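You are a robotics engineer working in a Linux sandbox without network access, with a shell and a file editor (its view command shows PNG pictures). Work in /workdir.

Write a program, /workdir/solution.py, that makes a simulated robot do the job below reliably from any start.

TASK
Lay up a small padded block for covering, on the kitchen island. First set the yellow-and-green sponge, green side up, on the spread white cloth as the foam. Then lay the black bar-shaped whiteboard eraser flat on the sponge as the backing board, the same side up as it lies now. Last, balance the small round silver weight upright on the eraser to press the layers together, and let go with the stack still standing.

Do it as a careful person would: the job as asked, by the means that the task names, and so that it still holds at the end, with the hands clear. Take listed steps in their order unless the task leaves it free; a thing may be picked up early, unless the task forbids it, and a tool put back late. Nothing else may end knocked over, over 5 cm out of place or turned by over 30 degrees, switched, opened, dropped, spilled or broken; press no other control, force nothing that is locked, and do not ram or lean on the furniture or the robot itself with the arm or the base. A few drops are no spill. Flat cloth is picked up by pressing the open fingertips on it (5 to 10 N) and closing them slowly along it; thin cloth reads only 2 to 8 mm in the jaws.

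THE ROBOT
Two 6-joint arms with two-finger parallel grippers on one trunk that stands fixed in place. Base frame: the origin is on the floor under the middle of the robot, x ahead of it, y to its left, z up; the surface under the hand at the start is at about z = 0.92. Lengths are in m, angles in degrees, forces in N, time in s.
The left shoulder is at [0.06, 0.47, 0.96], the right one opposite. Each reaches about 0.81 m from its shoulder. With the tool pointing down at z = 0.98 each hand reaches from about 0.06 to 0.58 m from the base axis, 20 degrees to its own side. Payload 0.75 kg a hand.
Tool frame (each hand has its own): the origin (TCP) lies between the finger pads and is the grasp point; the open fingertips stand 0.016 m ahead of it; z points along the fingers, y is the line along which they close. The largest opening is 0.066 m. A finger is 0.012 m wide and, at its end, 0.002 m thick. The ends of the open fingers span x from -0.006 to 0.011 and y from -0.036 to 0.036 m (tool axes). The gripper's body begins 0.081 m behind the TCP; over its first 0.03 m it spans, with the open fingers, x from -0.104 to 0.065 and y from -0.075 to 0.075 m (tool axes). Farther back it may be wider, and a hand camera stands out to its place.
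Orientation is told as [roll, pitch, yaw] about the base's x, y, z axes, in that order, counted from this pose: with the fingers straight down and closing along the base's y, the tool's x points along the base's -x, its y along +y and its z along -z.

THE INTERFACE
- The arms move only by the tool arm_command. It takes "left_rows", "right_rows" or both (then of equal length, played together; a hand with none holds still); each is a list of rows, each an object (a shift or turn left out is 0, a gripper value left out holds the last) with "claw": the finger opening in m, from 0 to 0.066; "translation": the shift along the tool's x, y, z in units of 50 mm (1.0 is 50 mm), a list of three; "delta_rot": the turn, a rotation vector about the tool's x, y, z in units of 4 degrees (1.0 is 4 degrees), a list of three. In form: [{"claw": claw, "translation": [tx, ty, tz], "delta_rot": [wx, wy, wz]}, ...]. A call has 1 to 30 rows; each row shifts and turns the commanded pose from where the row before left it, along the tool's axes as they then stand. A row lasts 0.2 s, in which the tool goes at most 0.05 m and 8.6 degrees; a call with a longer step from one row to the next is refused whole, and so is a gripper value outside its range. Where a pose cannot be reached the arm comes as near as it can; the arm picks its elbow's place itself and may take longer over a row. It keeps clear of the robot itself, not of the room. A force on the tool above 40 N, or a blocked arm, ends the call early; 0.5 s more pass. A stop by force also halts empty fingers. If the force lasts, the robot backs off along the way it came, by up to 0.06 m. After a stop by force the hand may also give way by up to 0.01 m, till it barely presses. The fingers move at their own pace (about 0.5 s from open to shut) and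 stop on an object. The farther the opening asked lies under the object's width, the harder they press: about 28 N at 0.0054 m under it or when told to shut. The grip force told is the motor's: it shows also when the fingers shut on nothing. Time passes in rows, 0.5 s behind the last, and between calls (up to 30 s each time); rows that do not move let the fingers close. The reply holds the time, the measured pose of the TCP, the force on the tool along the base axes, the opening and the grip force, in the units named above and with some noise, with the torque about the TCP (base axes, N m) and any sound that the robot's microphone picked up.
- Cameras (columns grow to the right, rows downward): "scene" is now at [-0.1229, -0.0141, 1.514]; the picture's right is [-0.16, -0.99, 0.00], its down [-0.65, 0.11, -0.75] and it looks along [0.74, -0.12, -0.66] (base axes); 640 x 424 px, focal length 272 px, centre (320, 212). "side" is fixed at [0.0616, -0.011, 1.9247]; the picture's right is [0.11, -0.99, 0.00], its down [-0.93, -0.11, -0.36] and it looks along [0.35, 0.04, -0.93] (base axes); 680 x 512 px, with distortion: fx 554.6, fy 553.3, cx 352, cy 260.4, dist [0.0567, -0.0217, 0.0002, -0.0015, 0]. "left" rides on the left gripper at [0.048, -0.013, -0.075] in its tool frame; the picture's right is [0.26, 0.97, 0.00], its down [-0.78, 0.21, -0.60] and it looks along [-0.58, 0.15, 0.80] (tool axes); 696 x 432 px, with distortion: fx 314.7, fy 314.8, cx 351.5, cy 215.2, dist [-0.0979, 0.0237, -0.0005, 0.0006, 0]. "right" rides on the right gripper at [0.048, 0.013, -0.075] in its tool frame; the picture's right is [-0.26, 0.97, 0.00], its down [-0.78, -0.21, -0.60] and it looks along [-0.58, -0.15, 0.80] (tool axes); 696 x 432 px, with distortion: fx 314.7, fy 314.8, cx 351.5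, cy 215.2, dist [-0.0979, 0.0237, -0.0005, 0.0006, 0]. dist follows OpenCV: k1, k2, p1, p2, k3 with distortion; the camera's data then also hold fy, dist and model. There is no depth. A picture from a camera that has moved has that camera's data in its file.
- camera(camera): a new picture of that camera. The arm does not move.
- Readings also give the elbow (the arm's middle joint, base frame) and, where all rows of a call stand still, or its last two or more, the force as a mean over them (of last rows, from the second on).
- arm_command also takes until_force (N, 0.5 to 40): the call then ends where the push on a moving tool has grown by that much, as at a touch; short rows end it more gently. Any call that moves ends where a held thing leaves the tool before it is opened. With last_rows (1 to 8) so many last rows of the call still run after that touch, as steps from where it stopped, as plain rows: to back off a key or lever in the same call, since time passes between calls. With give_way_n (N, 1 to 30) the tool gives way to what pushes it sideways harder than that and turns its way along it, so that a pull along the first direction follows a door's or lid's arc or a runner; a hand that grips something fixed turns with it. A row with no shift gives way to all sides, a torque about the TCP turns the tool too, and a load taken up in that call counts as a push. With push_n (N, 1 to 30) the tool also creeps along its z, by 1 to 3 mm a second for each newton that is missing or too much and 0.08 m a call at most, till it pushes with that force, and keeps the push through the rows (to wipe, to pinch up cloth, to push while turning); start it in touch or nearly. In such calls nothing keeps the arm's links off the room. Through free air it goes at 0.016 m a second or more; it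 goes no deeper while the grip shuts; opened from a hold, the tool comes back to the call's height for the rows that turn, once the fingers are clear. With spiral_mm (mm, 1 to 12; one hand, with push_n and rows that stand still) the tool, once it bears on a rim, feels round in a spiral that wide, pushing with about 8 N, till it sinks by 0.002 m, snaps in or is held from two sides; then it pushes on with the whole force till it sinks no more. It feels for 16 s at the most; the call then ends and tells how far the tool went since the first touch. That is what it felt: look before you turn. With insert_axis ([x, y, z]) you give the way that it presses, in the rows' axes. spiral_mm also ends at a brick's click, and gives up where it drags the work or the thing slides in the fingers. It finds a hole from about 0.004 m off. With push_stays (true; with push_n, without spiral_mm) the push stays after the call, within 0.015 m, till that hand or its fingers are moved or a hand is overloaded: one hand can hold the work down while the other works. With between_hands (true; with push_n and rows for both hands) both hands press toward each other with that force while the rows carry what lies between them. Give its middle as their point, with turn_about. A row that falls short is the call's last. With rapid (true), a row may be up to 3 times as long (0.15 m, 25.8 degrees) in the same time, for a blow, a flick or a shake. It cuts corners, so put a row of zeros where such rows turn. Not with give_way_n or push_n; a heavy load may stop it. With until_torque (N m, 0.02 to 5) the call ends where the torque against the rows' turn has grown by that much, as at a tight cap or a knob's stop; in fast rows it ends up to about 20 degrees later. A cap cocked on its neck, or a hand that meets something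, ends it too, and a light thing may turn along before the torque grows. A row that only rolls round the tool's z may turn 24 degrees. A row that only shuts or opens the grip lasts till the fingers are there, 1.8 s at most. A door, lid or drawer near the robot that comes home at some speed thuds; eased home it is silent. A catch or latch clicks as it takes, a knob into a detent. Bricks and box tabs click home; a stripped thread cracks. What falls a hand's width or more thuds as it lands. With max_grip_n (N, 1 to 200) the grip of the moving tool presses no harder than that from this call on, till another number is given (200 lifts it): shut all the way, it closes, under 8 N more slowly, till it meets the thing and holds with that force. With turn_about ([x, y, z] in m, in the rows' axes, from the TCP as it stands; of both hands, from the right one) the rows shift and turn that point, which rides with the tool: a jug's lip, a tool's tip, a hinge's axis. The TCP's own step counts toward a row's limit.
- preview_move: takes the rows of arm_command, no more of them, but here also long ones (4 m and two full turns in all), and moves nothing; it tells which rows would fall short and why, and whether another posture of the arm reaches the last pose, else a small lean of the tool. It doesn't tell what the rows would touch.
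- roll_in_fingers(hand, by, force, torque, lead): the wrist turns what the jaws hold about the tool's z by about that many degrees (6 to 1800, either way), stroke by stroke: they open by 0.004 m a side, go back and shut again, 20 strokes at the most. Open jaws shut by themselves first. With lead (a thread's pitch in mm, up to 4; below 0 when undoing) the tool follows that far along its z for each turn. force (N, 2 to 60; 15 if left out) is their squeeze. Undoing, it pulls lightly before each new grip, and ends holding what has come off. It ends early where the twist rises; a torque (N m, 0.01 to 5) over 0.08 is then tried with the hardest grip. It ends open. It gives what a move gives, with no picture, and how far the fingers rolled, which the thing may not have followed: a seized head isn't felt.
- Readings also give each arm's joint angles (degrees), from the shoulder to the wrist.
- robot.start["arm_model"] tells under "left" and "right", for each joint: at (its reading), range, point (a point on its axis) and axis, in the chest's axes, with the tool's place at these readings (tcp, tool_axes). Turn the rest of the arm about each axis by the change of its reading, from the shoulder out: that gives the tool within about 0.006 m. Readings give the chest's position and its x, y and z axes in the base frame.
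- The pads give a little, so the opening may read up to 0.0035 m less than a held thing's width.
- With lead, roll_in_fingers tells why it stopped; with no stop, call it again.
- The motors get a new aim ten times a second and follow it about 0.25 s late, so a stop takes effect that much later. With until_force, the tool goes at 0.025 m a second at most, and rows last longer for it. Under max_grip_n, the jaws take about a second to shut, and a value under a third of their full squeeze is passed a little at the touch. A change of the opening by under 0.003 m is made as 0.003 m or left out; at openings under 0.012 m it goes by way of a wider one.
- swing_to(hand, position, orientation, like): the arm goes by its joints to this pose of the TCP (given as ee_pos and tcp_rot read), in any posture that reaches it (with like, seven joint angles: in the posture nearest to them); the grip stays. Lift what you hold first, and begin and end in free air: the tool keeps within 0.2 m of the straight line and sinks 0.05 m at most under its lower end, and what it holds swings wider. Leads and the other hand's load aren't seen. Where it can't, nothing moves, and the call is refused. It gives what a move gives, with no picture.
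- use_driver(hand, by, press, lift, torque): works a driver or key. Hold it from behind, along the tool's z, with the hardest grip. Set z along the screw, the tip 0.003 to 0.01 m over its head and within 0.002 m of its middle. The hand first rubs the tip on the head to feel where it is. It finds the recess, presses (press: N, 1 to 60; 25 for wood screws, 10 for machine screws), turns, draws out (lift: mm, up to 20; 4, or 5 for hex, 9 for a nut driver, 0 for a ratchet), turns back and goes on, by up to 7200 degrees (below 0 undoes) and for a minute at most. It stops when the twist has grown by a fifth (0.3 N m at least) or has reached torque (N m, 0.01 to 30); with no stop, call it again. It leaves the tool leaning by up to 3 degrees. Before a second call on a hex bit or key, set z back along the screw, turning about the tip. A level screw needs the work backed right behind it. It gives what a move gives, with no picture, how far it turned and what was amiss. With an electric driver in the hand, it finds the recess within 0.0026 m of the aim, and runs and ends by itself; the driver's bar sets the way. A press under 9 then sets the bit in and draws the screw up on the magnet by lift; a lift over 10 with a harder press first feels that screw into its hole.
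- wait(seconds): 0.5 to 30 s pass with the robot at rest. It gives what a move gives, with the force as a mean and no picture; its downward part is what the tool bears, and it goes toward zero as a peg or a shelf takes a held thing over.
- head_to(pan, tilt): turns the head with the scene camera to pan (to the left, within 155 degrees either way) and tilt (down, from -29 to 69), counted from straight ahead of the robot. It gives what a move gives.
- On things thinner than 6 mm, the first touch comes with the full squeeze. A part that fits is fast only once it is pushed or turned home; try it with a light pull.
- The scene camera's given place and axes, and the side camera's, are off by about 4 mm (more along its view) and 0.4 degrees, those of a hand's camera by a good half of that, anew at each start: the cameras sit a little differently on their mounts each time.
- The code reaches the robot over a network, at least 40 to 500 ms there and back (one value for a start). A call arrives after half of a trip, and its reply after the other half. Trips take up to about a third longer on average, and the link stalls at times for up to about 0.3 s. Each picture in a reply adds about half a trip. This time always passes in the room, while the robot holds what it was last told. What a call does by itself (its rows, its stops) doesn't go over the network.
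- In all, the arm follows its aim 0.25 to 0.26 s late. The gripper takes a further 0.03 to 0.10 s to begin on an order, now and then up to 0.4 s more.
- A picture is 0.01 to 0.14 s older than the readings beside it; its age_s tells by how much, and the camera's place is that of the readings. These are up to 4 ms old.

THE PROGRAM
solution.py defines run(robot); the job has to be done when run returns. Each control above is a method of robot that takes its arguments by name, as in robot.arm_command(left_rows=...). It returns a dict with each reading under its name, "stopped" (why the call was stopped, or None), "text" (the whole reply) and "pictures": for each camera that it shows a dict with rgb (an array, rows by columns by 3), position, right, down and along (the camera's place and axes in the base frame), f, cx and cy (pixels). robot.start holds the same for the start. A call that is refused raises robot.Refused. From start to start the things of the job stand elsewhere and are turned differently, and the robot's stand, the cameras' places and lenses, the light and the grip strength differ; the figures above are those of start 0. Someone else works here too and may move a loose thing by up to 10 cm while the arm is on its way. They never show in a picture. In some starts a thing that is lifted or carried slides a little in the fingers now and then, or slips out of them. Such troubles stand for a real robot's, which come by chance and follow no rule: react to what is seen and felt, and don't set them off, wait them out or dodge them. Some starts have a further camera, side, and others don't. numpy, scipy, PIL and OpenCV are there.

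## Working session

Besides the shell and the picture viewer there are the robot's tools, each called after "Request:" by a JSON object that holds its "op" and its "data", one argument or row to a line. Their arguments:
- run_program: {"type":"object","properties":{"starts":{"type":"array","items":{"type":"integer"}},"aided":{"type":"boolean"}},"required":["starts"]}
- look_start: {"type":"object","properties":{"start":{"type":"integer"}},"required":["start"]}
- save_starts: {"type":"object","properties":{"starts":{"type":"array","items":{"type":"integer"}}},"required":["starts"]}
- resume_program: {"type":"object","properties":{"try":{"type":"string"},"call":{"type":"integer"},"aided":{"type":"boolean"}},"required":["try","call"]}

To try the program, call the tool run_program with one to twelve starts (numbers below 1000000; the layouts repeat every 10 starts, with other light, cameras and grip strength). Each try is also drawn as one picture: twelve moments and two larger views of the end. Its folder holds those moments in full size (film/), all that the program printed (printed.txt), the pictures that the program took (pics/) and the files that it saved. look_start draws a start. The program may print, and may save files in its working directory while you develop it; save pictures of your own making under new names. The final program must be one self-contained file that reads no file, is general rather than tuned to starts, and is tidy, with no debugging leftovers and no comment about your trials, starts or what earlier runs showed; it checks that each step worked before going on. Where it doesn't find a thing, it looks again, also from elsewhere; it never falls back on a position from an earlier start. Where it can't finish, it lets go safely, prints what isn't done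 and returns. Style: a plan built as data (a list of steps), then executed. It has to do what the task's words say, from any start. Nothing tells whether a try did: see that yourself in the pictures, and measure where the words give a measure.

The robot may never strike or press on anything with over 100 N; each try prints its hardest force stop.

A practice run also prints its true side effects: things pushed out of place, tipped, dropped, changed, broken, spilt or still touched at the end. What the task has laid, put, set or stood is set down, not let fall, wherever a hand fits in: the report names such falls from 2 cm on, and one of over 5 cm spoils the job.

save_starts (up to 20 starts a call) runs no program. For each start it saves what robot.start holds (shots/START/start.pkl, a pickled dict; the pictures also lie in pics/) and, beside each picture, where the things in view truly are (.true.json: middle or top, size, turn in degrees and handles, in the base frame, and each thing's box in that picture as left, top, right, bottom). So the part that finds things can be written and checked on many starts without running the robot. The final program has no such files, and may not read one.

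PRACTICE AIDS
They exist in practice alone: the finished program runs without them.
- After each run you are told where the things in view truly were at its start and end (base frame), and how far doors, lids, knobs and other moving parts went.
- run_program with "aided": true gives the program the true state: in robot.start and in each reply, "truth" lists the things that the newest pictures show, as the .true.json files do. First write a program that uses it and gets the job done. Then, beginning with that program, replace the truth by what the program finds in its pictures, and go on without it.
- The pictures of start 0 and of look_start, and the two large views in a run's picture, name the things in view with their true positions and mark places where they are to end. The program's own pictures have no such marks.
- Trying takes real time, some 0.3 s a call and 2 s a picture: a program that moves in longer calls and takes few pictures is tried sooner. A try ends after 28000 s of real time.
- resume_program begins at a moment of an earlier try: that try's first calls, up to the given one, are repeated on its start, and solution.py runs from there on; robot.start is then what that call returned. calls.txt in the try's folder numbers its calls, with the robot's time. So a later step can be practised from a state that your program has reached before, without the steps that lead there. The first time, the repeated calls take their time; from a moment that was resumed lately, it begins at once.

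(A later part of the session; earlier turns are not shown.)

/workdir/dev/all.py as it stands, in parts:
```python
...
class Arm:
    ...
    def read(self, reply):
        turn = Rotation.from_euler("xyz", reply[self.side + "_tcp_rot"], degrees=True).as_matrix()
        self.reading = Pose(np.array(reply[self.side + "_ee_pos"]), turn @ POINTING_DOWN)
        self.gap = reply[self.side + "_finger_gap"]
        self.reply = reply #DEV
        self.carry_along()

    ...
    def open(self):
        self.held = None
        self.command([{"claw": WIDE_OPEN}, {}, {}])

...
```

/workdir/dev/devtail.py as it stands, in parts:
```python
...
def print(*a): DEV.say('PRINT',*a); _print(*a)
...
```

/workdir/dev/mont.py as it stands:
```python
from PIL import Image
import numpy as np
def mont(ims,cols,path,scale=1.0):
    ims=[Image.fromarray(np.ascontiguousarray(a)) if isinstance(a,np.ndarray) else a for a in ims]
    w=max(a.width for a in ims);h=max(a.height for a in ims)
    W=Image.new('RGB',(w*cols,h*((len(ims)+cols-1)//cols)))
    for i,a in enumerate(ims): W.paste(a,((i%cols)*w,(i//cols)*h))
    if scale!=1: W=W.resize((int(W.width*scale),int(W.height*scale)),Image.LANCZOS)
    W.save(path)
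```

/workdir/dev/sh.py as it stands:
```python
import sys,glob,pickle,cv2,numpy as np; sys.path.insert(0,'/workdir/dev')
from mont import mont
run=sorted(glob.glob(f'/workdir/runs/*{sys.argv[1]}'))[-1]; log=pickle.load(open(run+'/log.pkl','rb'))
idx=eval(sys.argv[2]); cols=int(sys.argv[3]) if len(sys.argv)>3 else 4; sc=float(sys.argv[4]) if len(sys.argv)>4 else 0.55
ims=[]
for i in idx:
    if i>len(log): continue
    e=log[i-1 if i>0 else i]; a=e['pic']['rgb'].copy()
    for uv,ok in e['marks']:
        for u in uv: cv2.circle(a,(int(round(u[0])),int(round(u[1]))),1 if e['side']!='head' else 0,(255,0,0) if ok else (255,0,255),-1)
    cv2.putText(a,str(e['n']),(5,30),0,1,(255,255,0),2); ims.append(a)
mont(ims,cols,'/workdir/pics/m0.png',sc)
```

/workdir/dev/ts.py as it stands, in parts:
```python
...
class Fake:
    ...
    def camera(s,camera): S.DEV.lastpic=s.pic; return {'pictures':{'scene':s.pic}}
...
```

```bash
cd /workdir; sed -n '/LEG weight/,$p' runs/022_start5/dev.txt | grep -v "confirm cloth\|confirm eraser\|confirm sponge" | cut -c1-130 | head -44; python dev/sh.py 022_start5 'range(23,32)' 3 0.75
```

```text
LEG weight stack left cost 0.53 yaw/roll/tilt [ -0.9   0.  -25. ] -> [ -1.8   0.  -25. ] to [527.9 114.8 981.4]
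#30 left reg (207, 208) err [ 1.8 -4.   1.1] [-1.6 -1.1  3. ] bend 99 gap 0.066
   confirm weight (0.85, 0.82, 1.0) [372.2 166.1 920.1] -45 dt [-0.8  0.1] 
#31 left reg (135, 135) err [ 1.6 -4.1  1.4] [-1.6 -1.2  3. ] bend 100 gap 0.066
   confirm weight (0.86, 0.71, 1.0) [372.  166.2 920.1] -45 dt [-1.   0.2] 
   miss [0.8 0.4 0.7] 0.1
#32 left reg (89, 92) err [ 1.6 -3.8  1.2] [-1.6 -1.2  3. ] bend 101 gap 0.066
   confirm weight (0.83, 0.55, 0.99) [372.5 166.1 920. ] -45 dt [-0.5  0.1] 
   miss [-0.1 -0.2  0.1] 0.5
gap 0.0385 26.1
#33 left reg (117, 117) err [ 1.8 -3.9  1.2] [-1.6 -1.2  3. ] bend 101 gap 0.0385
   held weight (0.67, 0.61, 1.0) [ 5.   0.4 -0.5] [ 0.3  2.8 -0. ]
STOPPED stopped in row 8 (left hand): the held thing left the tool; the commanded pose is now the measured one
PRINT Looking again: the weight has slipped out of the fingers
#34 head 0
   search weight (0.85, 0.65) [435.  172.  924.9] 0 dt [-8. -4.] 0.69
LEG weight stack left cost 0.51 yaw/roll/tilt [ -8.   0. -25.] -> [ -1.8   0.  -25. ] to [527.9 114.8 981.4]
#35 left reg (192, 195) err [ 1.2 -3.6  1. ] [-1.5 -1.   3. ] bend 89 gap 0.066
   confirm weight (0.68, 0.81, 1.0) [439.9 176.  924.8] -45 dt [-3.1  0. ] 
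#36 left reg (117, 119) err [ 0.9 -3.5  1.4] [-1.6 -1.   3. ] bend 89 gap 0.066
   confirm weight (0.75, 0.75, 1.0) [439.4 175.8 924.6] -45 dt [-3.6 -0.2] 
   miss [1.8 2.1 2.2] 0.9
#37 left reg (59, 60) err [ 1.  -3.7  1.1] [-1.5 -1.   3. ] bend 90 gap 0.066
   confirm weight (0.76, 0.59, 0.9) [441.7 175.2 924.8] -45 dt [-1.3 -0.8] 
   miss [-3.5 -1.4 -2.1] 0.7
#38 left reg (58, 60) err [ 1.  -3.5  1.1] [-1.6 -1.   3. ] bend 89 gap 0.066
   confirm weight (0.66, 0.56, 1.0) [439.2 177.1 925. ] -45 dt [-3.8  1.1] 
   miss [ 4.8  0.4 -0.3] 0.3
#39 left reg (61, 63) err [ 1.1 -3.7  1.4] [-1.6 -1.   3. ] bend 90 gap 0.066
   confirm weight (0.7, 0.61, 0.96) [441.  175.8 924.9] -45 dt [-2.  -0.2] 
   miss [-2.3 -0.2  1.3] 0.5
STOPPED stopped in row 3 (left hand): the held thing left the tool; the commanded pose is now the measured one
PRINT Looking again: the left arm was stopped: stopped in row 3 (left hand): the held thing left the tool; the commanded pose is n
#40 head 0
   confirm weight (0.0, 1.0) None dt None 
   search weight (0.71, 1.0) [447.  148.  924.9] 0 dt [-17.  -1.] 0.62
LEG weight stack left cost 0.83 yaw/roll/tilt [-24.3   0.  -25. ] -> [ -1.8   0.  -25. ] to [527.9 114.8 981.4]
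#41 left reg (163, 169) err [ 1.3 -3.7  0.8] [-1.4 -0.7  3.2] bend 81 gap 0.0658
   confirm weight (0.64, 0.66, 0.82) None dt None 
   search weight (0.35, 0.64, 1.0) None dt None 0.58
   lingers 0.57 1.0
#42 left reg (120, 122) err [ 0.8 -3.6  0.8] [-1.5 -0.7  3.2] bend 82 gap 0.0658
   confirm weight (0.22, 0.22, 1.0) None dt None 
   search weight (0.47, 0.79, 0.91) None dt None 0.59
```

View /workdir/pics/m0.png

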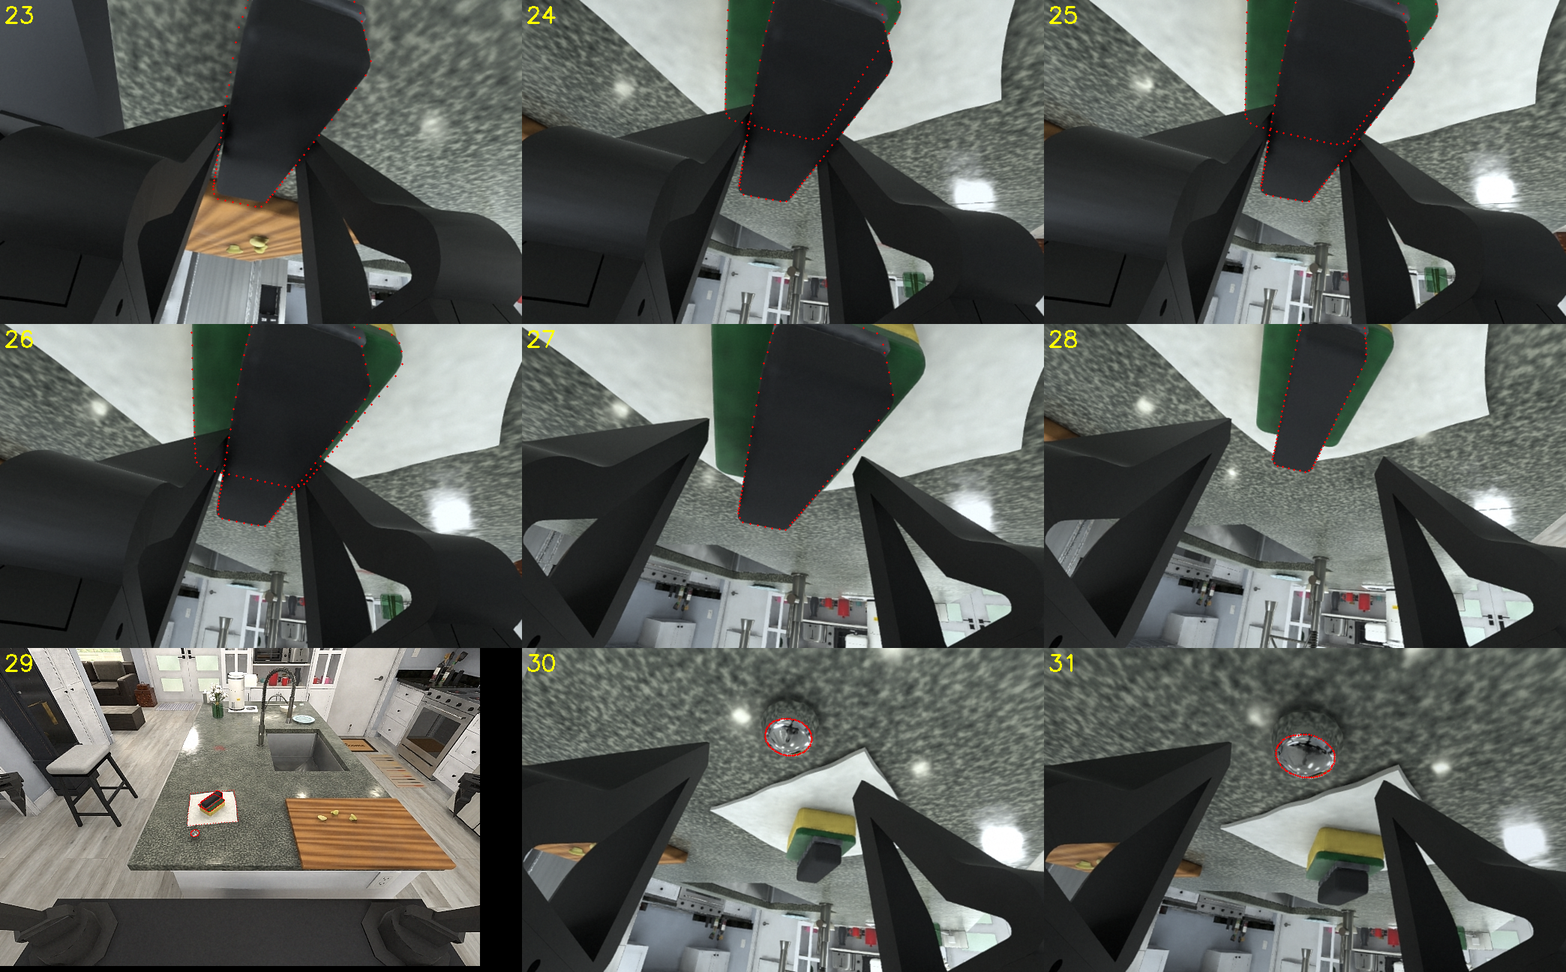

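```bash
cd /workdir; python dev/sh.py 022_start5 '[35,36,37,39,41,42]' 3 0.8; python - <<'E'
import pickle
log=pickle.load(open('/workdir/runs/022_start5/log.pkl','rb'))
for e in log[32:43]: print(e['n'],e['truth']['napkin weight']['centre'],e['truth']['napkin weight'].get('top_z'),e['truth']['dish cloth']['centre'],e['tool'][0].round(4) if 'tool' in e else '')
print([e['n'] for e in log if e['side']!='head'][40:])
E
```

```text
33 [0.361, 0.176, 0.963] None [0.531, 0.118, 0.923] [0.3584 0.1782 0.9684]
34 [0.443, 0.176, 0.938] None [0.531, 0.119, 0.923] 
35 [0.443, 0.176, 0.938] None [0.531, 0.119, 0.923] [0.4079 0.1958 1.0095]
36 [0.443, 0.176, 0.938] None [0.531, 0.119, 0.923] [0.4292 0.189  0.9797]
37 [0.443, 0.176, 0.938] None [0.531, 0.119, 0.923] [0.4362 0.1788 0.9426]
38 [0.443, 0.176, 0.938] None [0.531, 0.119, 0.923] [0.4409 0.176  0.9445]
39 [0.443, 0.176, 0.938] None [0.531, 0.119, 0.923] [0.4372 0.1793 0.9461]
40 [0.464, 0.149, 0.938] None [0.531, 0.119, 0.923] 
41 [0.464, 0.149, 0.938] None [0.531, 0.119, 0.923] [0.4286 0.177  1.0068]
42 [0.464, 0.149, 0.938] None [0.531, 0.119, 0.923] [0.4379 0.1638 0.9802]
43 [0.464, 0.149, 0.938] None [0.531, 0.119, 0.923] 
[50, 51, 52, 53, 55, 56, 61, 62, 63, 64, 65, 66, 67, 68, 70, 71, 75, 76, 77, 78, 79, 80, 81, 82, 84, 85, 90, 91, 92, 93, 94, 95, 96, 97, 99, 100, 106, 107, 108, 109, 110, 111, 112, 113, 115, 116, 123, 124, 125, 126, 127, 128, 129, 130]
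```

View /workdir/pics/m0.png

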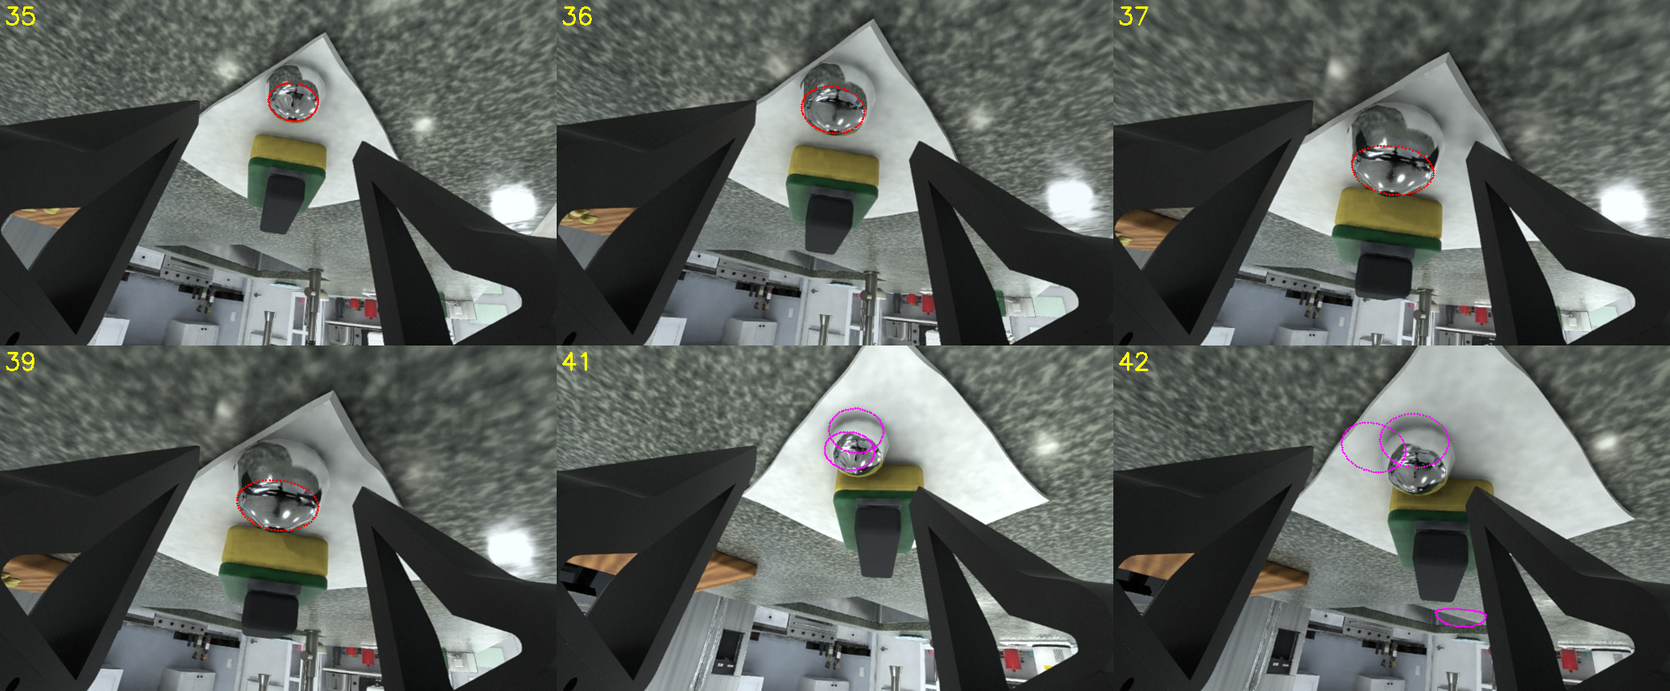

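```bash
cd /workdir; awk '{print}' runs/022_start5/calls.txt | awk '$4=="camera"{n++} {if(n>=32&&n<=40)print n,$0}' | cut -c1-100; cat > solution.py <<'E'
import numpy as np, pickle
def run(robot):
    pics=[]
    def show(tag,r):
        c=robot.camera(camera='left'); pics.append(c['pictures']['left']['rgb'])
        t={x['name']:x for x in c['truth']}
        print(tag,r['left_finger_gap'],r['left_gripper_force'],r['left_ee_pos'],t.get('napkin weight',{}).get('centre'),r['stopped'])
    show('start',robot.start if 'left_ee_pos' in robot.start else robot.wait(seconds=0.5))
    for g in (0.05,0.044,0.040,0.036,0.0):
        show(g,robot.arm_command(left_rows=[{'claw':g},{},{}]))
    pickle.dump(pics,open('pics.pkl','wb'))
E
```

```text
32 69 126.8 s camera
32 70 129.0 s arm_command
32 71 131.0 s arm_command
33 72 131.1 s camera
33 73 134.4 s arm_command
33 74 139.3 s arm_command
33 75 140.8 s arm_command
34 76 140.9 s camera
34 77 145.9 s arm_command
35 78 146.0 s camera
35 79 148.1 s arm_command
36 80 148.2 s camera
36 81 150.8 s arm_command
37 82 150.9 s camera
37 83 152.2 s arm_command
38 84 152.2 s camera
38 85 153.9 s arm_command
39 86 154.0 s camera
39 87 157.1 s arm_command
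39 88 159.7 s arm_command
39 89 164.2 s arm_command
39 90 165.8 s arm_command
40 91 165.9 s camera
40 92 171.1 s arm_command
```

Request:
{"op": "resume_program", "data": {
  "try": "022_start5",
  "call": 86,
  "aided": true
}}

```text
start 5: the program ran to its end; ended at 162 s after 11 calls; force stops 0; side effects: none; picture: runs/023_start5/film.png
truly, at the start (base frame, m): sponge middle [0.486, -0.102, 0.936]; dish cloth middle [0.523, 0.118, 0.923], its own corners [[0.41, 0.207, 0.924], [0.431, 0.011, 0.923], [0.629, 0.032, 0.923], [0.607, 0.228, 0.923]], 100% lying open; whiteboard eraser middle [0.334, -0.087, 0.933], turned -107.0 degrees; napkin weight middle [0.373, 0.166, 0.933], turned -56.0 degrees; butcher block board middle [0.402, -0.445, 0.932], turned -90.0 degrees; squeezed lime wedge middle [0.442, -0.44, 0.952], turned 10.0 degrees; squeezed lime wedge middle [0.472, -0.38, 0.952], turned -40.0 degrees; squeezed lime wedge middle [0.442, -0.32, 0.952], turned -90.0 degrees
truly, at the end (base frame, m): sponge middle [0.533, 0.113, 0.941]; dish cloth middle [0.532, 0.118, 0.923], its own corners [[0.418, 0.204, 0.924], [0.444, 0.009, 0.923], [0.641, 0.034, 0.923], [0.614, 0.23, 0.923]], 100% lying open; whiteboard eraser middle [0.531, 0.113, 0.97], turned -38.0 degrees; napkin weight middle [0.472, 0.143, 0.938], turned -80.0 degrees; butcher block board middle [0.402, -0.445, 0.932], turned -90.0 degrees; squeezed lime wedge middle [0.442, -0.44, 0.952], turned 10.0 degrees; squeezed lime wedge middle [0.472, -0.38, 0.952], turned -40.0 degrees; squeezed lime wedge middle [0.442, -0.32, 0.952], turned -90.0 degrees
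truly, parts that move: island top drawer slides from 0 (shut) to 450 (open) mm: 0 at the start, 0 to 0 on the way, 0 at the end
start 0.066 0.0 [0.4388, 0.1821, 0.9451] [0.443, 0.176, 0.938] None
0.05 0.0499 0.1 [0.4388, 0.182, 0.9451] [0.443, 0.176, 0.938] None
0.044 0.0439 0.1 [0.4387, 0.182, 0.9451] [0.443, 0.176, 0.938] None
0.04 0.04 0.0 [0.4386, 0.1819, 0.9451] [0.443, 0.176, 0.938] None
0.036 0.0377 5.4 [0.4388, 0.1819, 0.946] [0.443, 0.175, 0.937] None
0.0 0.0 11.1 [0.4384, 0.1818, 0.9546] [0.472, 0.143, 0.938] stopped in row 3 (left hand): the held thing left the tool; the commanded pose is now the measured one
```

```bash
cd /workdir; cat > dev/exp_grip.py <<'E'
import numpy as np, pickle
from scipy.spatial.transform import Rotation
VAR=%s
def run(robot):
    def show(tag,r):
        c=robot.camera(camera='left'); t={x['name']:x for x in c['truth']}
        print(tag,r['left_finger_gap'],r['left_gripper_force'],r['left_ee_pos'],t.get('napkin weight',{}).get('centre'),r['stopped'] and 'STOP')
    r=robot.wait(seconds=0.5); R=Rotation.from_euler('xyz',r['left_tcp_rot'],degrees=True).as_matrix()@np.diag([-1,1,-1.])
    fwd=R[:,2]*[1,1,0]; fwd/=np.linalg.norm(fwd)
    def go(v,n=3): return robot.arm_command(left_rows=[{'translation':(R.T@v/0.05/n).tolist()}]*n+[{}])
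    f,d,forces=VAR
    show('moved',go(fwd*f+[0,0,-d]))
    for N in forces: show(N,robot.arm_command(left_rows=[{'claw':0.0},{},{}],max_grip_n=N))
    show('lift',go(np.array([0,0,0.03]),5))
E
python - <<'E'
open('/workdir/solution.py','w').write(open('/workdir/dev/exp_grip.py').read()%'(0.0,0.0,[8,12,16,22])')
E
cat > dev/wg.py <<'E'
import pickle,glob,sys,numpy as np
np.set_printoptions(precision=1,suppress=True)
for run in sorted(sum([glob.glob('/workdir/runs/'+g) for g in sys.argv[1:]],[])):
    log=pickle.load(open(run+'/log.pkl','rb'))
    for a,b in zip(log,log[1:]):
        if b.get('held')=='weight' and not a.get('held') and 'tool' in a:
            out=[]
            for e in (a,b):
                p,R=e['tool']; f=R[:,2]*[1,1,0]; f/=np.linalg.norm(f); d=np.array(e['truth']['napkin weight']['centre'])-p
                out.append(np.array([d@f,d[2]])*1000)
            print(run[-10:],a['n'],'tilt',round(np.degrees(np.arccos(-R[2,2]))),'toolz',round(a['tool'][0][2]*1000-920,1),'shift in grip fwd,z',out[1]-out[0],'gap',b['gap'])
E
python dev/wg.py '021_*' '022_*'
```

```text
021_start0 25 tilt 34 toolz 21.0 shift in grip fwd,z [0.5 0.9] gap 0.0385
021_start0 35 tilt 24 toolz 19.4 shift in grip fwd,z [-0.8 -0. ] gap 0.0389
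021_start1 36 tilt 30 toolz 20.5 shift in grip fwd,z [-0.8  0.7] gap 0.0385
021_start3 37 tilt 20 toolz 19.2 shift in grip fwd,z [ 0.5 -0.4] gap 0.0386
021_start3 47 tilt 30 toolz 20.4 shift in grip fwd,z [ 0.2 -0.4] gap 0.0386
021_start4 29 tilt 40 toolz 19.9 shift in grip fwd,z [-0.4 -0.1] gap 0.0386
021_start4 44 tilt 29 toolz 20.9 shift in grip fwd,z [-2.9  0.6] gap 0.0386
021_start9 24 tilt 24 toolz 20.4 shift in grip fwd,z [0.5 2.4] gap 0.0386
022_start2 23 tilt 49 toolz 17.6 shift in grip fwd,z [-0.4  0.6] gap 0.0389
022_start2 32 tilt 30 toolz 20.5 shift in grip fwd,z [-1.2 -3.1] gap 0.0374
022_start3 31 tilt 19 toolz 20.3 shift in grip fwd,z [ 0.1 -0.3] gap 0.0386
022_start3 40 tilt 24 toolz 19.6 shift in grip fwd,z [-0.2 -0.3] gap 0.0386
022_start5 32 tilt 25 toolz 20.0 shift in grip fwd,z [0.1 1.5] gap 0.0385
022_start6 24 tilt 39 toolz 18.7 shift in grip fwd,z [-2.7 -0.2] gap 0.0387
022_start6 33 tilt 30 toolz 19.7 shift in grip fwd,z [-1.3 -0.4] gap 0.0387
022_start8 25 tilt 20 toolz 20.8 shift in grip fwd,z [-1.9 -0.3] gap 0.0387
022_start8 34 tilt 30 toolz 19.9 shift in grip fwd,z [-1.   0.6] gap 0.0386
022_start9 23 tilt 30 toolz 19.5 shift in grip fwd,z [-2.1 -0.2] gap 0.0386
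```

Request:
{"op": "resume_program", "data": {
  "try": "022_start5",
  "call": 86,
  "aided": true
}}

```text
start 5: the program ran to its end; ended at 167 s after 13 calls; force stops 0; side effects: none; picture: runs/024_start5/film.png
truly, at the start (base frame, m): sponge middle [0.486, -0.102, 0.936]; dish cloth middle [0.523, 0.118, 0.923], its own corners [[0.41, 0.207, 0.924], [0.431, 0.011, 0.923], [0.629, 0.032, 0.923], [0.607, 0.228, 0.923]], 100% lying open; whiteboard eraser middle [0.334, -0.087, 0.933], turned -107.0 degrees; napkin weight middle [0.373, 0.166, 0.933], turned -56.0 degrees; butcher block board middle [0.402, -0.445, 0.932], turned -90.0 degrees; squeezed lime wedge middle [0.442, -0.44, 0.952], turned 10.0 degrees; squeezed lime wedge middle [0.472, -0.38, 0.952], turned -40.0 degrees; squeezed lime wedge middle [0.442, -0.32, 0.952], turned -90.0 degrees
truly, at the end (base frame, m): sponge middle [0.527, 0.116, 0.941]; dish cloth middle [0.531, 0.119, 0.923], its own corners [[0.418, 0.207, 0.925], [0.441, 0.012, 0.924], [0.639, 0.034, 0.923], [0.613, 0.23, 0.923]], 100% lying open; whiteboard eraser middle [0.528, 0.116, 0.97], turned -39.0 degrees; napkin weight middle [0.448, 0.169, 0.938], turned -74.0 degrees; butcher block board middle [0.402, -0.445, 0.932], turned -90.0 degrees; squeezed lime wedge middle [0.442, -0.44, 0.952], turned 10.0 degrees; squeezed lime wedge middle [0.472, -0.38, 0.952], turned -40.0 degrees; squeezed lime wedge middle [0.442, -0.32, 0.952], turned -90.0 degrees
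moved 0.066 0.1 [0.4386, 0.1821, 0.9452] [0.443, 0.176, 0.938] None
8 0.038 5.9 [0.4383, 0.1818, 0.9458] [0.443, 0.175, 0.937] None
12 0.0359 9.4 [0.4379, 0.1817, 0.9469] [0.443, 0.174, 0.937] None
16 0.0343 14.7 [0.4379, 0.1818, 0.9483] [0.443, 0.173, 0.937] None
22 0.033 17.5 [0.4379, 0.1816, 0.9499] [0.444, 0.172, 0.937] None
lift 0.0 26.1 [0.4362, 0.1821, 0.9651] [0.448, 0.169, 0.938] STOP
```

```bash
cd /workdir && dev/build.sh dev && wc -l solution.py dev/p*.py && cat dev/build.sh && cat dev/p0_head.py dev/p1_vision.py
```

```text
  1345 solution.py
    94 dev/p0_head.py
   251 dev/p1_vision.py
   235 dev/p2_things.py
   212 dev/p3_arm.py
    96 dev/p4_plan.py
   158 dev/p5_scene.py
   248 dev/p6_job.py
  2639 total
#!/bin/bash
# dev build keeps #DEV lines; "final" strips them
cd /workdir
cat dev/p[0-9]_*.py > dev/all.py
if [ "$1" = final ]; then grep -v '#DEV' dev/all.py > solution.py; elif [ "$1" = dev ]; then cat dev/all.py dev/devtail.py > solution.py; fi
"""Lay up a padded block: sponge on the cloth, eraser on the sponge, weight on the eraser.

The head camera maps the counter and finds the things.  Each hand picture is matched against the
grain of that map, which gives the hand's true pose; the joint readings only bridge short moves.
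"""
import copy
import itertools
from dataclasses import dataclass

import cv2
import numpy as np
from scipy import ndimage
from scipy.optimize import least_squares
from scipy.spatial import ConvexHull
from scipy.spatial.transform import Rotation

TOP = 0.92  # height of the counter
UP = np.array([0.0, 0.0, 1.0])


class Trouble(Exception):
    """A move or a look did not go as planned."""


# ------------------------------------------------------------------ geometry

def turn_of(vector):
    """The rotation matrix of a rotation vector, or of each in an array."""
    return Rotation.from_rotvec(np.reshape(vector, (-1, 3))).as_matrix().reshape(*np.shape(vector), 3)


def rot_x(angle):
    return turn_of(np.multiply.outer(angle, [1.0, 0.0, 0.0]))


def rot_y(angle):
    return turn_of(np.multiply.outer(angle, [0.0, 1.0, 0.0]))


def rot_z(angle):
    return turn_of(np.multiply.outer(angle, UP))


def vector_of(turn):
    return Rotation.from_matrix(turn).as_rotvec()


def bearing(vector):
    return np.arctan2(vector[..., 1], vector[..., 0])


def distance(a, b):
    """Distance over the counter, heights left aside."""
    return np.linalg.norm((a - b)[..., :2], axis=-1)


@dataclass(frozen=True)
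class Pose:
    """A position and a rotation matrix, or matching arrays of them."""
    pos: np.ndarray
    rot: np.ndarray

    def __matmul__(self, other):
        return Pose(self.pos + (self.rot @ other.pos[..., None])[..., 0], self.rot @ other.rot)

    def __getitem__(self, index):
        return Pose(self.pos[index], self.rot[index])

    def inverse(self):
        return Pose(-self.rot.T @ self.pos, self.rot.T)

    def apply(self, points):
        return points @ self.rot.swapaxes(-1, -2) + (self.pos if self.pos.ndim == 1 else self.pos[..., None, :])

    def shifted(self, shift):
        return Pose(self.pos + shift, self.rot)

    def nudged(self, change):
        """Shifted along its own axes by the first three numbers, turned about them by the last three."""
        return self @ Pose(change[:3], turn_of(change[3:]))

    @property
    def yaw(self):
        return bearing(self.rot[..., 0])


def standing(x, y, z, yaw=0.0):
    x, y, z, yaw = np.broadcast_arrays(x, y, z, yaw)
    return Pose(np.stack([x, y, z], -1).astype(float), rot_z(yaw))


def lattice(xs, ys, zs):
    return np.array(list(itertools.product(xs, ys, zs)), float)


# ------------------------------------------------------------------ pictures

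def blur(image, sigma):
    return cv2.GaussianBlur(image.astype(np.float32), (0, 0), sigma)


def ramp(value, zero, one):
    return np.clip((value - zero) / (one - zero), 0, 1)


def pick_pixels(image, pixels, method=cv2.INTER_LINEAR):
    """The image's values at these pixels, however they are arranged."""
    flat = pixels.reshape(-1, 2).astype(np.float32)
    sheet = np.resize(flat, (len(flat) // 512 + 1, 512, 2))
    values = cv2.remap(image, sheet, None, method, borderMode=cv2.BORDER_REPLICATE)
    return values.ravel()[:len(flat)].reshape(pixels.shape[:-1])


class View:
    """A picture with its camera.  After balance(), colours count from the counter's own."""

    def __init__(self, picture):
        axes = np.array([picture["right"], picture["down"], picture["along"]]).T
        self.camera = Pose(np.array(picture["position"], float), turn_of(vector_of(axes)))
        self.focal = np.array([picture["f"], picture.get("fy", picture["f"])])
        self.centre = np.array([picture["cx"], picture["cy"]]) - 0.5
        self.dist = picture.get("dist", np.zeros(5))
        red, green, blue = np.moveaxis(np.log(picture["rgb"].astype(np.float32) + 10), 2, 0)
        self.light = (red + green + blue) / 3
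        self.green = blur(green - (red + blue) / 2, 0.7)
        self.warm = blur(red - blue, 0.7)
        self.rgb = picture['rgb'] #DEV
        self.clear = np.zeros_like(self.light)
        self.clear[2:-2, 2:-2] = 1

    def project(self, points, camera=None):
        local = (camera or self.camera).inverse().apply(points)
        depth = np.maximum(local[..., 2], 1e-4)
        x, y = np.clip(local[..., 0] / depth, -9, 9), np.clip(local[..., 1] / depth, -9, 9)
        k1, k2, p1, p2, k3 = self.dist
        r2 = np.minimum(x * x + y * y, 3.0)
        gain = 1 + r2 * (k1 + r2 * (k2 + r2 * k3))
        bent = [x * gain + 2 * p1 * x * y + p2 * (r2 + 2 * x * x),
                y * gain + 2 * p2 * x * y + p1 * (r2 + 2 * y * y)]
        return np.stack(bent, -1) * self.focal + self.centre

    def shows(self, pixels):
        return pick_pixels(self.clear, pixels) > 0.99

    def without(self, bodies, margin=0.002):
        """The same view, less what these convex bodies cover."""
        view = copy.copy(self)
        view.clear = self.clear.copy()
        for points in bodies:
            points = points[self.camera.inverse().apply(points)[:, 2] > 0.004]
            if len(points) > 2:
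                hull = cv2.convexHull(self.project(points).round().astype(np.int32))
                cv2.fillConvexPoly(view.clear, hull, 0)
                cv2.polylines(view.clear, [hull], True, 0, 1 + int(2 * margin * self.pixels_per_metre(points.mean(0))))
        return view

    def hiding(self, mask):
        """The same view, less the larger patches of this mask."""
        view = copy.copy(self)
        patches = cv2.morphologyEx(mask.astype(np.uint8), cv2.MORPH_OPEN, np.ones((5, 5), np.uint8))
        view.clear = self.clear * (cv2.dilate(patches, np.ones((3, 3), np.uint8)) == 0)
        return view

    def colour_at(self, points):
        """The typical light, green and warm of these places, or None if too few of them show."""
        pixels = self.project(points[::1 + len(points) // 20000])
        pixels = pixels[self.shows(pixels)]
        if len(pixels) < 300:
            return None
        return [np.median(pick_pixels(channel, pixels)) for channel in (self.light, self.green, self.warm)]

    def balance(self, stone_colour):
        for channel, level in zip((self.light, self.green, self.warm), stone_colour):
            channel -= level

    def pixels_per_metre(self, point):
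        return self.focal[0] / max(self.camera.inverse().apply(point)[2], 0.03)

    def find_edges(self, image, pixels, normals, span, width=3):
        """Along each normal, the offset at which the image falls the most, and by how much."""
        steps = np.arange(-span - width, span + width + 1)
        rays = pixels[:, None] + steps[:, None] * normals[:, None]
        aside = (normals[:, ::-1] * [1, -1])[:, None] * width / 2
        profiles = sum(pick_pixels(image, rays + k * aside) for k in (-1, 0, 1)) / 3
        slope = np.linspace(0.4, 1, width)
        kernel = np.concatenate([slope, [0], -slope[::-1]]) / slope.sum()
        blocked = ndimage.maximum_filter1d(~self.shows(rays), len(kernel), axis=1)
        fall = np.where(blocked, 0, ndimage.correlate1d(profiles, kernel, axis=1))[:, width:-width]
        at = (fall * (1 - 0.3 * np.linspace(-1, 1, 2 * span + 1) ** 2))[:, 1:-1].argmax(1) + 1
        before, peak, after = (fall[np.arange(len(at)), at + k] for k in (-1, 0, 1))
        return at - span + vertex(before, peak, after), peak


def vertex(before, peak, after):
    """Where between three samples the parabola through them has its top."""
    return np.clip(0.5 * (before - after) / np.minimum(before + after - 2 * peak, -1e-9), -1, 1)


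def fit_edges(view, image, outline, pose, spread, spans, least_fall, tolerance=0.0012):
    """Move a body until its outline lies on the image's edges.

    outline(pose) gives points of the body and their directions along its silhouette; spread is how
    far each of the pose's six freedoms may be off.  Returns the pose and the share of the visible
    outline that found an edge.
    """
    change, support = np.zeros(6), 0.0
    for span in spans:
        now = pose.nudged(change * spread)
        points, along = outline(now)
        pixels = view.project(now.apply(points))
        ahead = view.project(now.apply(points + 1e-4 * along)) - pixels
        normals = ahead[:, ::-1] * [1, -1] / (np.linalg.norm(ahead, axis=1, keepdims=True) + 1e-12)
        scale = view.pixels_per_metre(now.pos)
        offsets, fall = view.find_edges(image, pixels, normals, max(2, int(span * scale)), 2 + (scale > 1200))
        good = fall > least_fall
        if good.sum() < 6:
            return pose, 0.0
        edges, slack = pixels + offsets[:, None] * normals, max(1.0, 0.15 * span * scale)

        def misses(x):
            return ((view.project(pose.nudged(x * spread).apply(points[good])) - edges[good]) * normals[good]).sum(1)

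        change = least_squares(lambda x: np.append(np.arcsinh(np.arcsinh(misses(x) / slack)), x), change, max_nfev=15).x
        on_edge = np.abs(misses(change)) < max(1.5, tolerance * scale)
        support = on_edge.sum() / max(view.shows(pixels).sum(), good.sum(), 0.25 * len(points))
    return pose.nudged(change * spread), support


# ------------------------------------------------------------------ the counter

BOARD_HEIGHT = 0.045  # the cutting board with what lies on it
CELL = 0.0015
CELLS = np.stack(np.meshgrid(np.arange(0.15, 1.0, CELL), np.arange(-0.65, 0.6, CELL), TOP,
                             indexing="ij"), -1)[:, :, 0]
PLACES = CELLS[::2, ::2]  # the coarser grid on which things are sought


def disc(radius):
    return cv2.getStructuringElement(cv2.MORPH_ELLIPSE, (2 * round(radius / CELL) + 1,) * 2)


def largest_patch(mask):
    labels, count = ndimage.label(mask)
    return labels == 1 + np.bincount(labels.ravel())[1:].argmax() if count else mask > 0


def stone_grain(view, cells):
    """The stone's speckle as seen from above, and the cells where the view shows bare stone."""
    pixels = view.project(cells)
    density = np.minimum(*(np.linalg.norm(np.gradient(pixels, axis=k), axis=-1) for k in (0, 1)))
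    smooth = ramp(density, 1.5, 3.0)
    light = ((1 - smooth) * pick_pixels(view.light, pixels, cv2.INTER_CUBIC)
             + smooth * pick_pixels(blur(view.light, 1.3), pixels))
    green, warm = (blur(pick_pixels(channel, pixels), 2) for channel in (view.green, view.warm))
    bare = view.shows(pixels) & (density > 0.15) & (green > -0.024) & (green < 0.06) & (np.abs(warm) < 0.2)
    speckle = blur(light, 0.7) - blur(light, 2.2)
    speckle /= np.sqrt(blur(speckle ** 2, 3)) + 0.012
    return (speckle * cv2.erode(bare.astype(np.uint8), disc(0.003))).astype(np.float32), bare


class Counter:
    """A map of the counter from the head camera: its speckle, its outline and what stands on it."""

    def __init__(self, view):
        ahead = CELLS[(CELLS[..., 0] > 0.3) & (np.abs(CELLS[..., 1]) < 0.2)]
        self.colour = view.colour_at(ahead[pick_pixels(view.warm, view.project(ahead)) < 0.55])
        view.balance(self.colour)
        self.grain, self.bare = stone_grain(view, CELLS)
        patch = largest_patch(cv2.morphologyEx(self.bare.astype(np.uint8), cv2.MORPH_OPEN, disc(0.012)))
        top = cv2.fillConvexPoly(np.zeros(patch.shape, np.uint8),
                                 cv2.convexHull(cv2.findNonZero(patch.astype(np.uint8))), 1)
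        self.top = top > 0
        self.bare &= self.top
        self.inland = ndimage.distance_transform_edt(np.pad(self.top, 1))[1:-1, 1:-1] * CELL
        wood = (pick_pixels(view.warm, view.project(CELLS)) > 0.4).astype(np.uint8)
        wood = cv2.morphologyEx(wood, cv2.MORPH_OPEN, disc(0.045))
        self.off_board = ndimage.distance_transform_edt(wood == 0) * CELL if wood.any() else self.inland + 1

    def add(self, view):
        """Fill in the stone that was covered so far."""
        grain, bare = stone_grain(view, CELLS)
        self.grain = np.where(self.grain == 0, grain, self.grain)
        self.bare |= bare & self.top

    @staticmethod
    def lookup(layer, points):
        index = np.round((points[..., :2] - CELLS[0, 0, :2]) / CELL).astype(int)
        return layer[np.clip(index[..., 0], 0, layer.shape[0] - 1), np.clip(index[..., 1], 0, layer.shape[1] - 1)]

    def colour_in(self, view):
        return view.colour_at(CELLS[self.bare & (distance(CELLS, view.camera.pos) < 0.4)])

    def match(self, view, reach, half=12):
        """Pairs of places: where patches of speckle seem to lie, and where the map has them."""
        near = np.argwhere(distance(CELLS[::8, ::8], view.camera.pos) < 0.33) * 8
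        (top, left), (bottom, right) = near.min(0), near.max(0)
        cells = CELLS[top:bottom, left:right]
        grain, bare = stone_grain(view, cells)
        cover = cv2.blur(bare.astype(np.float32), (2 * half + 1,) * 2, borderType=cv2.BORDER_CONSTANT)
        spots = np.argwhere(cover[half:-half:9, half:-half:9] > 0.7) * 9 + half
        spots = spots[np.argsort(distance(cells[tuple(spots.T)], view.camera.pos))[:220]]
        padded = np.pad(self.grain, reach + half)[top:, left:]
        pairs = []
        for i, j in spots:
            size = 2 * (reach + half) + 1
            score = cv2.matchTemplate(padded[i:i + size, j:j + size],
                                      grain[i - half:i + half + 1, j - half:j + half + 1], cv2.TM_CCORR)
            a, b = np.unravel_index(score.argmax(), score.shape)
            if min(a, b) > 0 and max(a, b) < 2 * reach:
                shift = [a - reach + vertex(*score[a - 1:a + 2, b]), b - reach + vertex(*score[a, b - 1:b + 2]), 0]
                pairs.append([cells[i, j], cells[i, j] + CELL * np.array(shift)])
        return np.array(pairs).reshape(-1, 2, 3)

    def register(self, view):
        """Correct the view's camera pose by the speckle; False, and no change, if it does not match."""
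        guess, spread = view.camera, np.array([0.015] * 3 + [0.07] * 3)
        change = np.zeros(6)
        for reach, tolerance in ((30, 0.003), (8, 0.002), (4, 0.0015)):
            pairs = self.match(view, reach)
            agree = np.zeros(len(pairs), bool)
            if len(pairs) >= 10:
                flags = cv2.findHomography(pairs[:, 0, :2], pairs[:, 1, :2], cv2.RANSAC, tolerance, maxIters=3000)[1]
                agree = agree if flags is None else flags.ravel() > 0
            if agree.sum() < 10:
                view.camera = guess
                return False
            rays, places = view.camera.inverse().apply(pairs[agree, 0]), pairs[agree, 1]

            def misses(x):
                camera = guess.nudged(x * spread)
                down = rays @ camera.rot.T
                hits = camera.pos + down * (TOP - camera.pos[2]) / down[:, 2:]
                return np.concatenate([(hits - places)[:, :2].ravel() / 0.0005, x])

            result = least_squares(misses, change, loss="soft_l1")
            change = result.x
            view.camera = guess.nudged(change * spread)
        close = np.linalg.norm(result.fun[:-6].reshape(-1, 2), axis=1) < 2.0
        view.quality=(int(close.sum()),len(pairs)) #DEV
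        if close.sum() < max(20, 0.4 * len(pairs)) or np.abs(change).max() > 2.5:
            view.camera = guess
            return False
        return True
```

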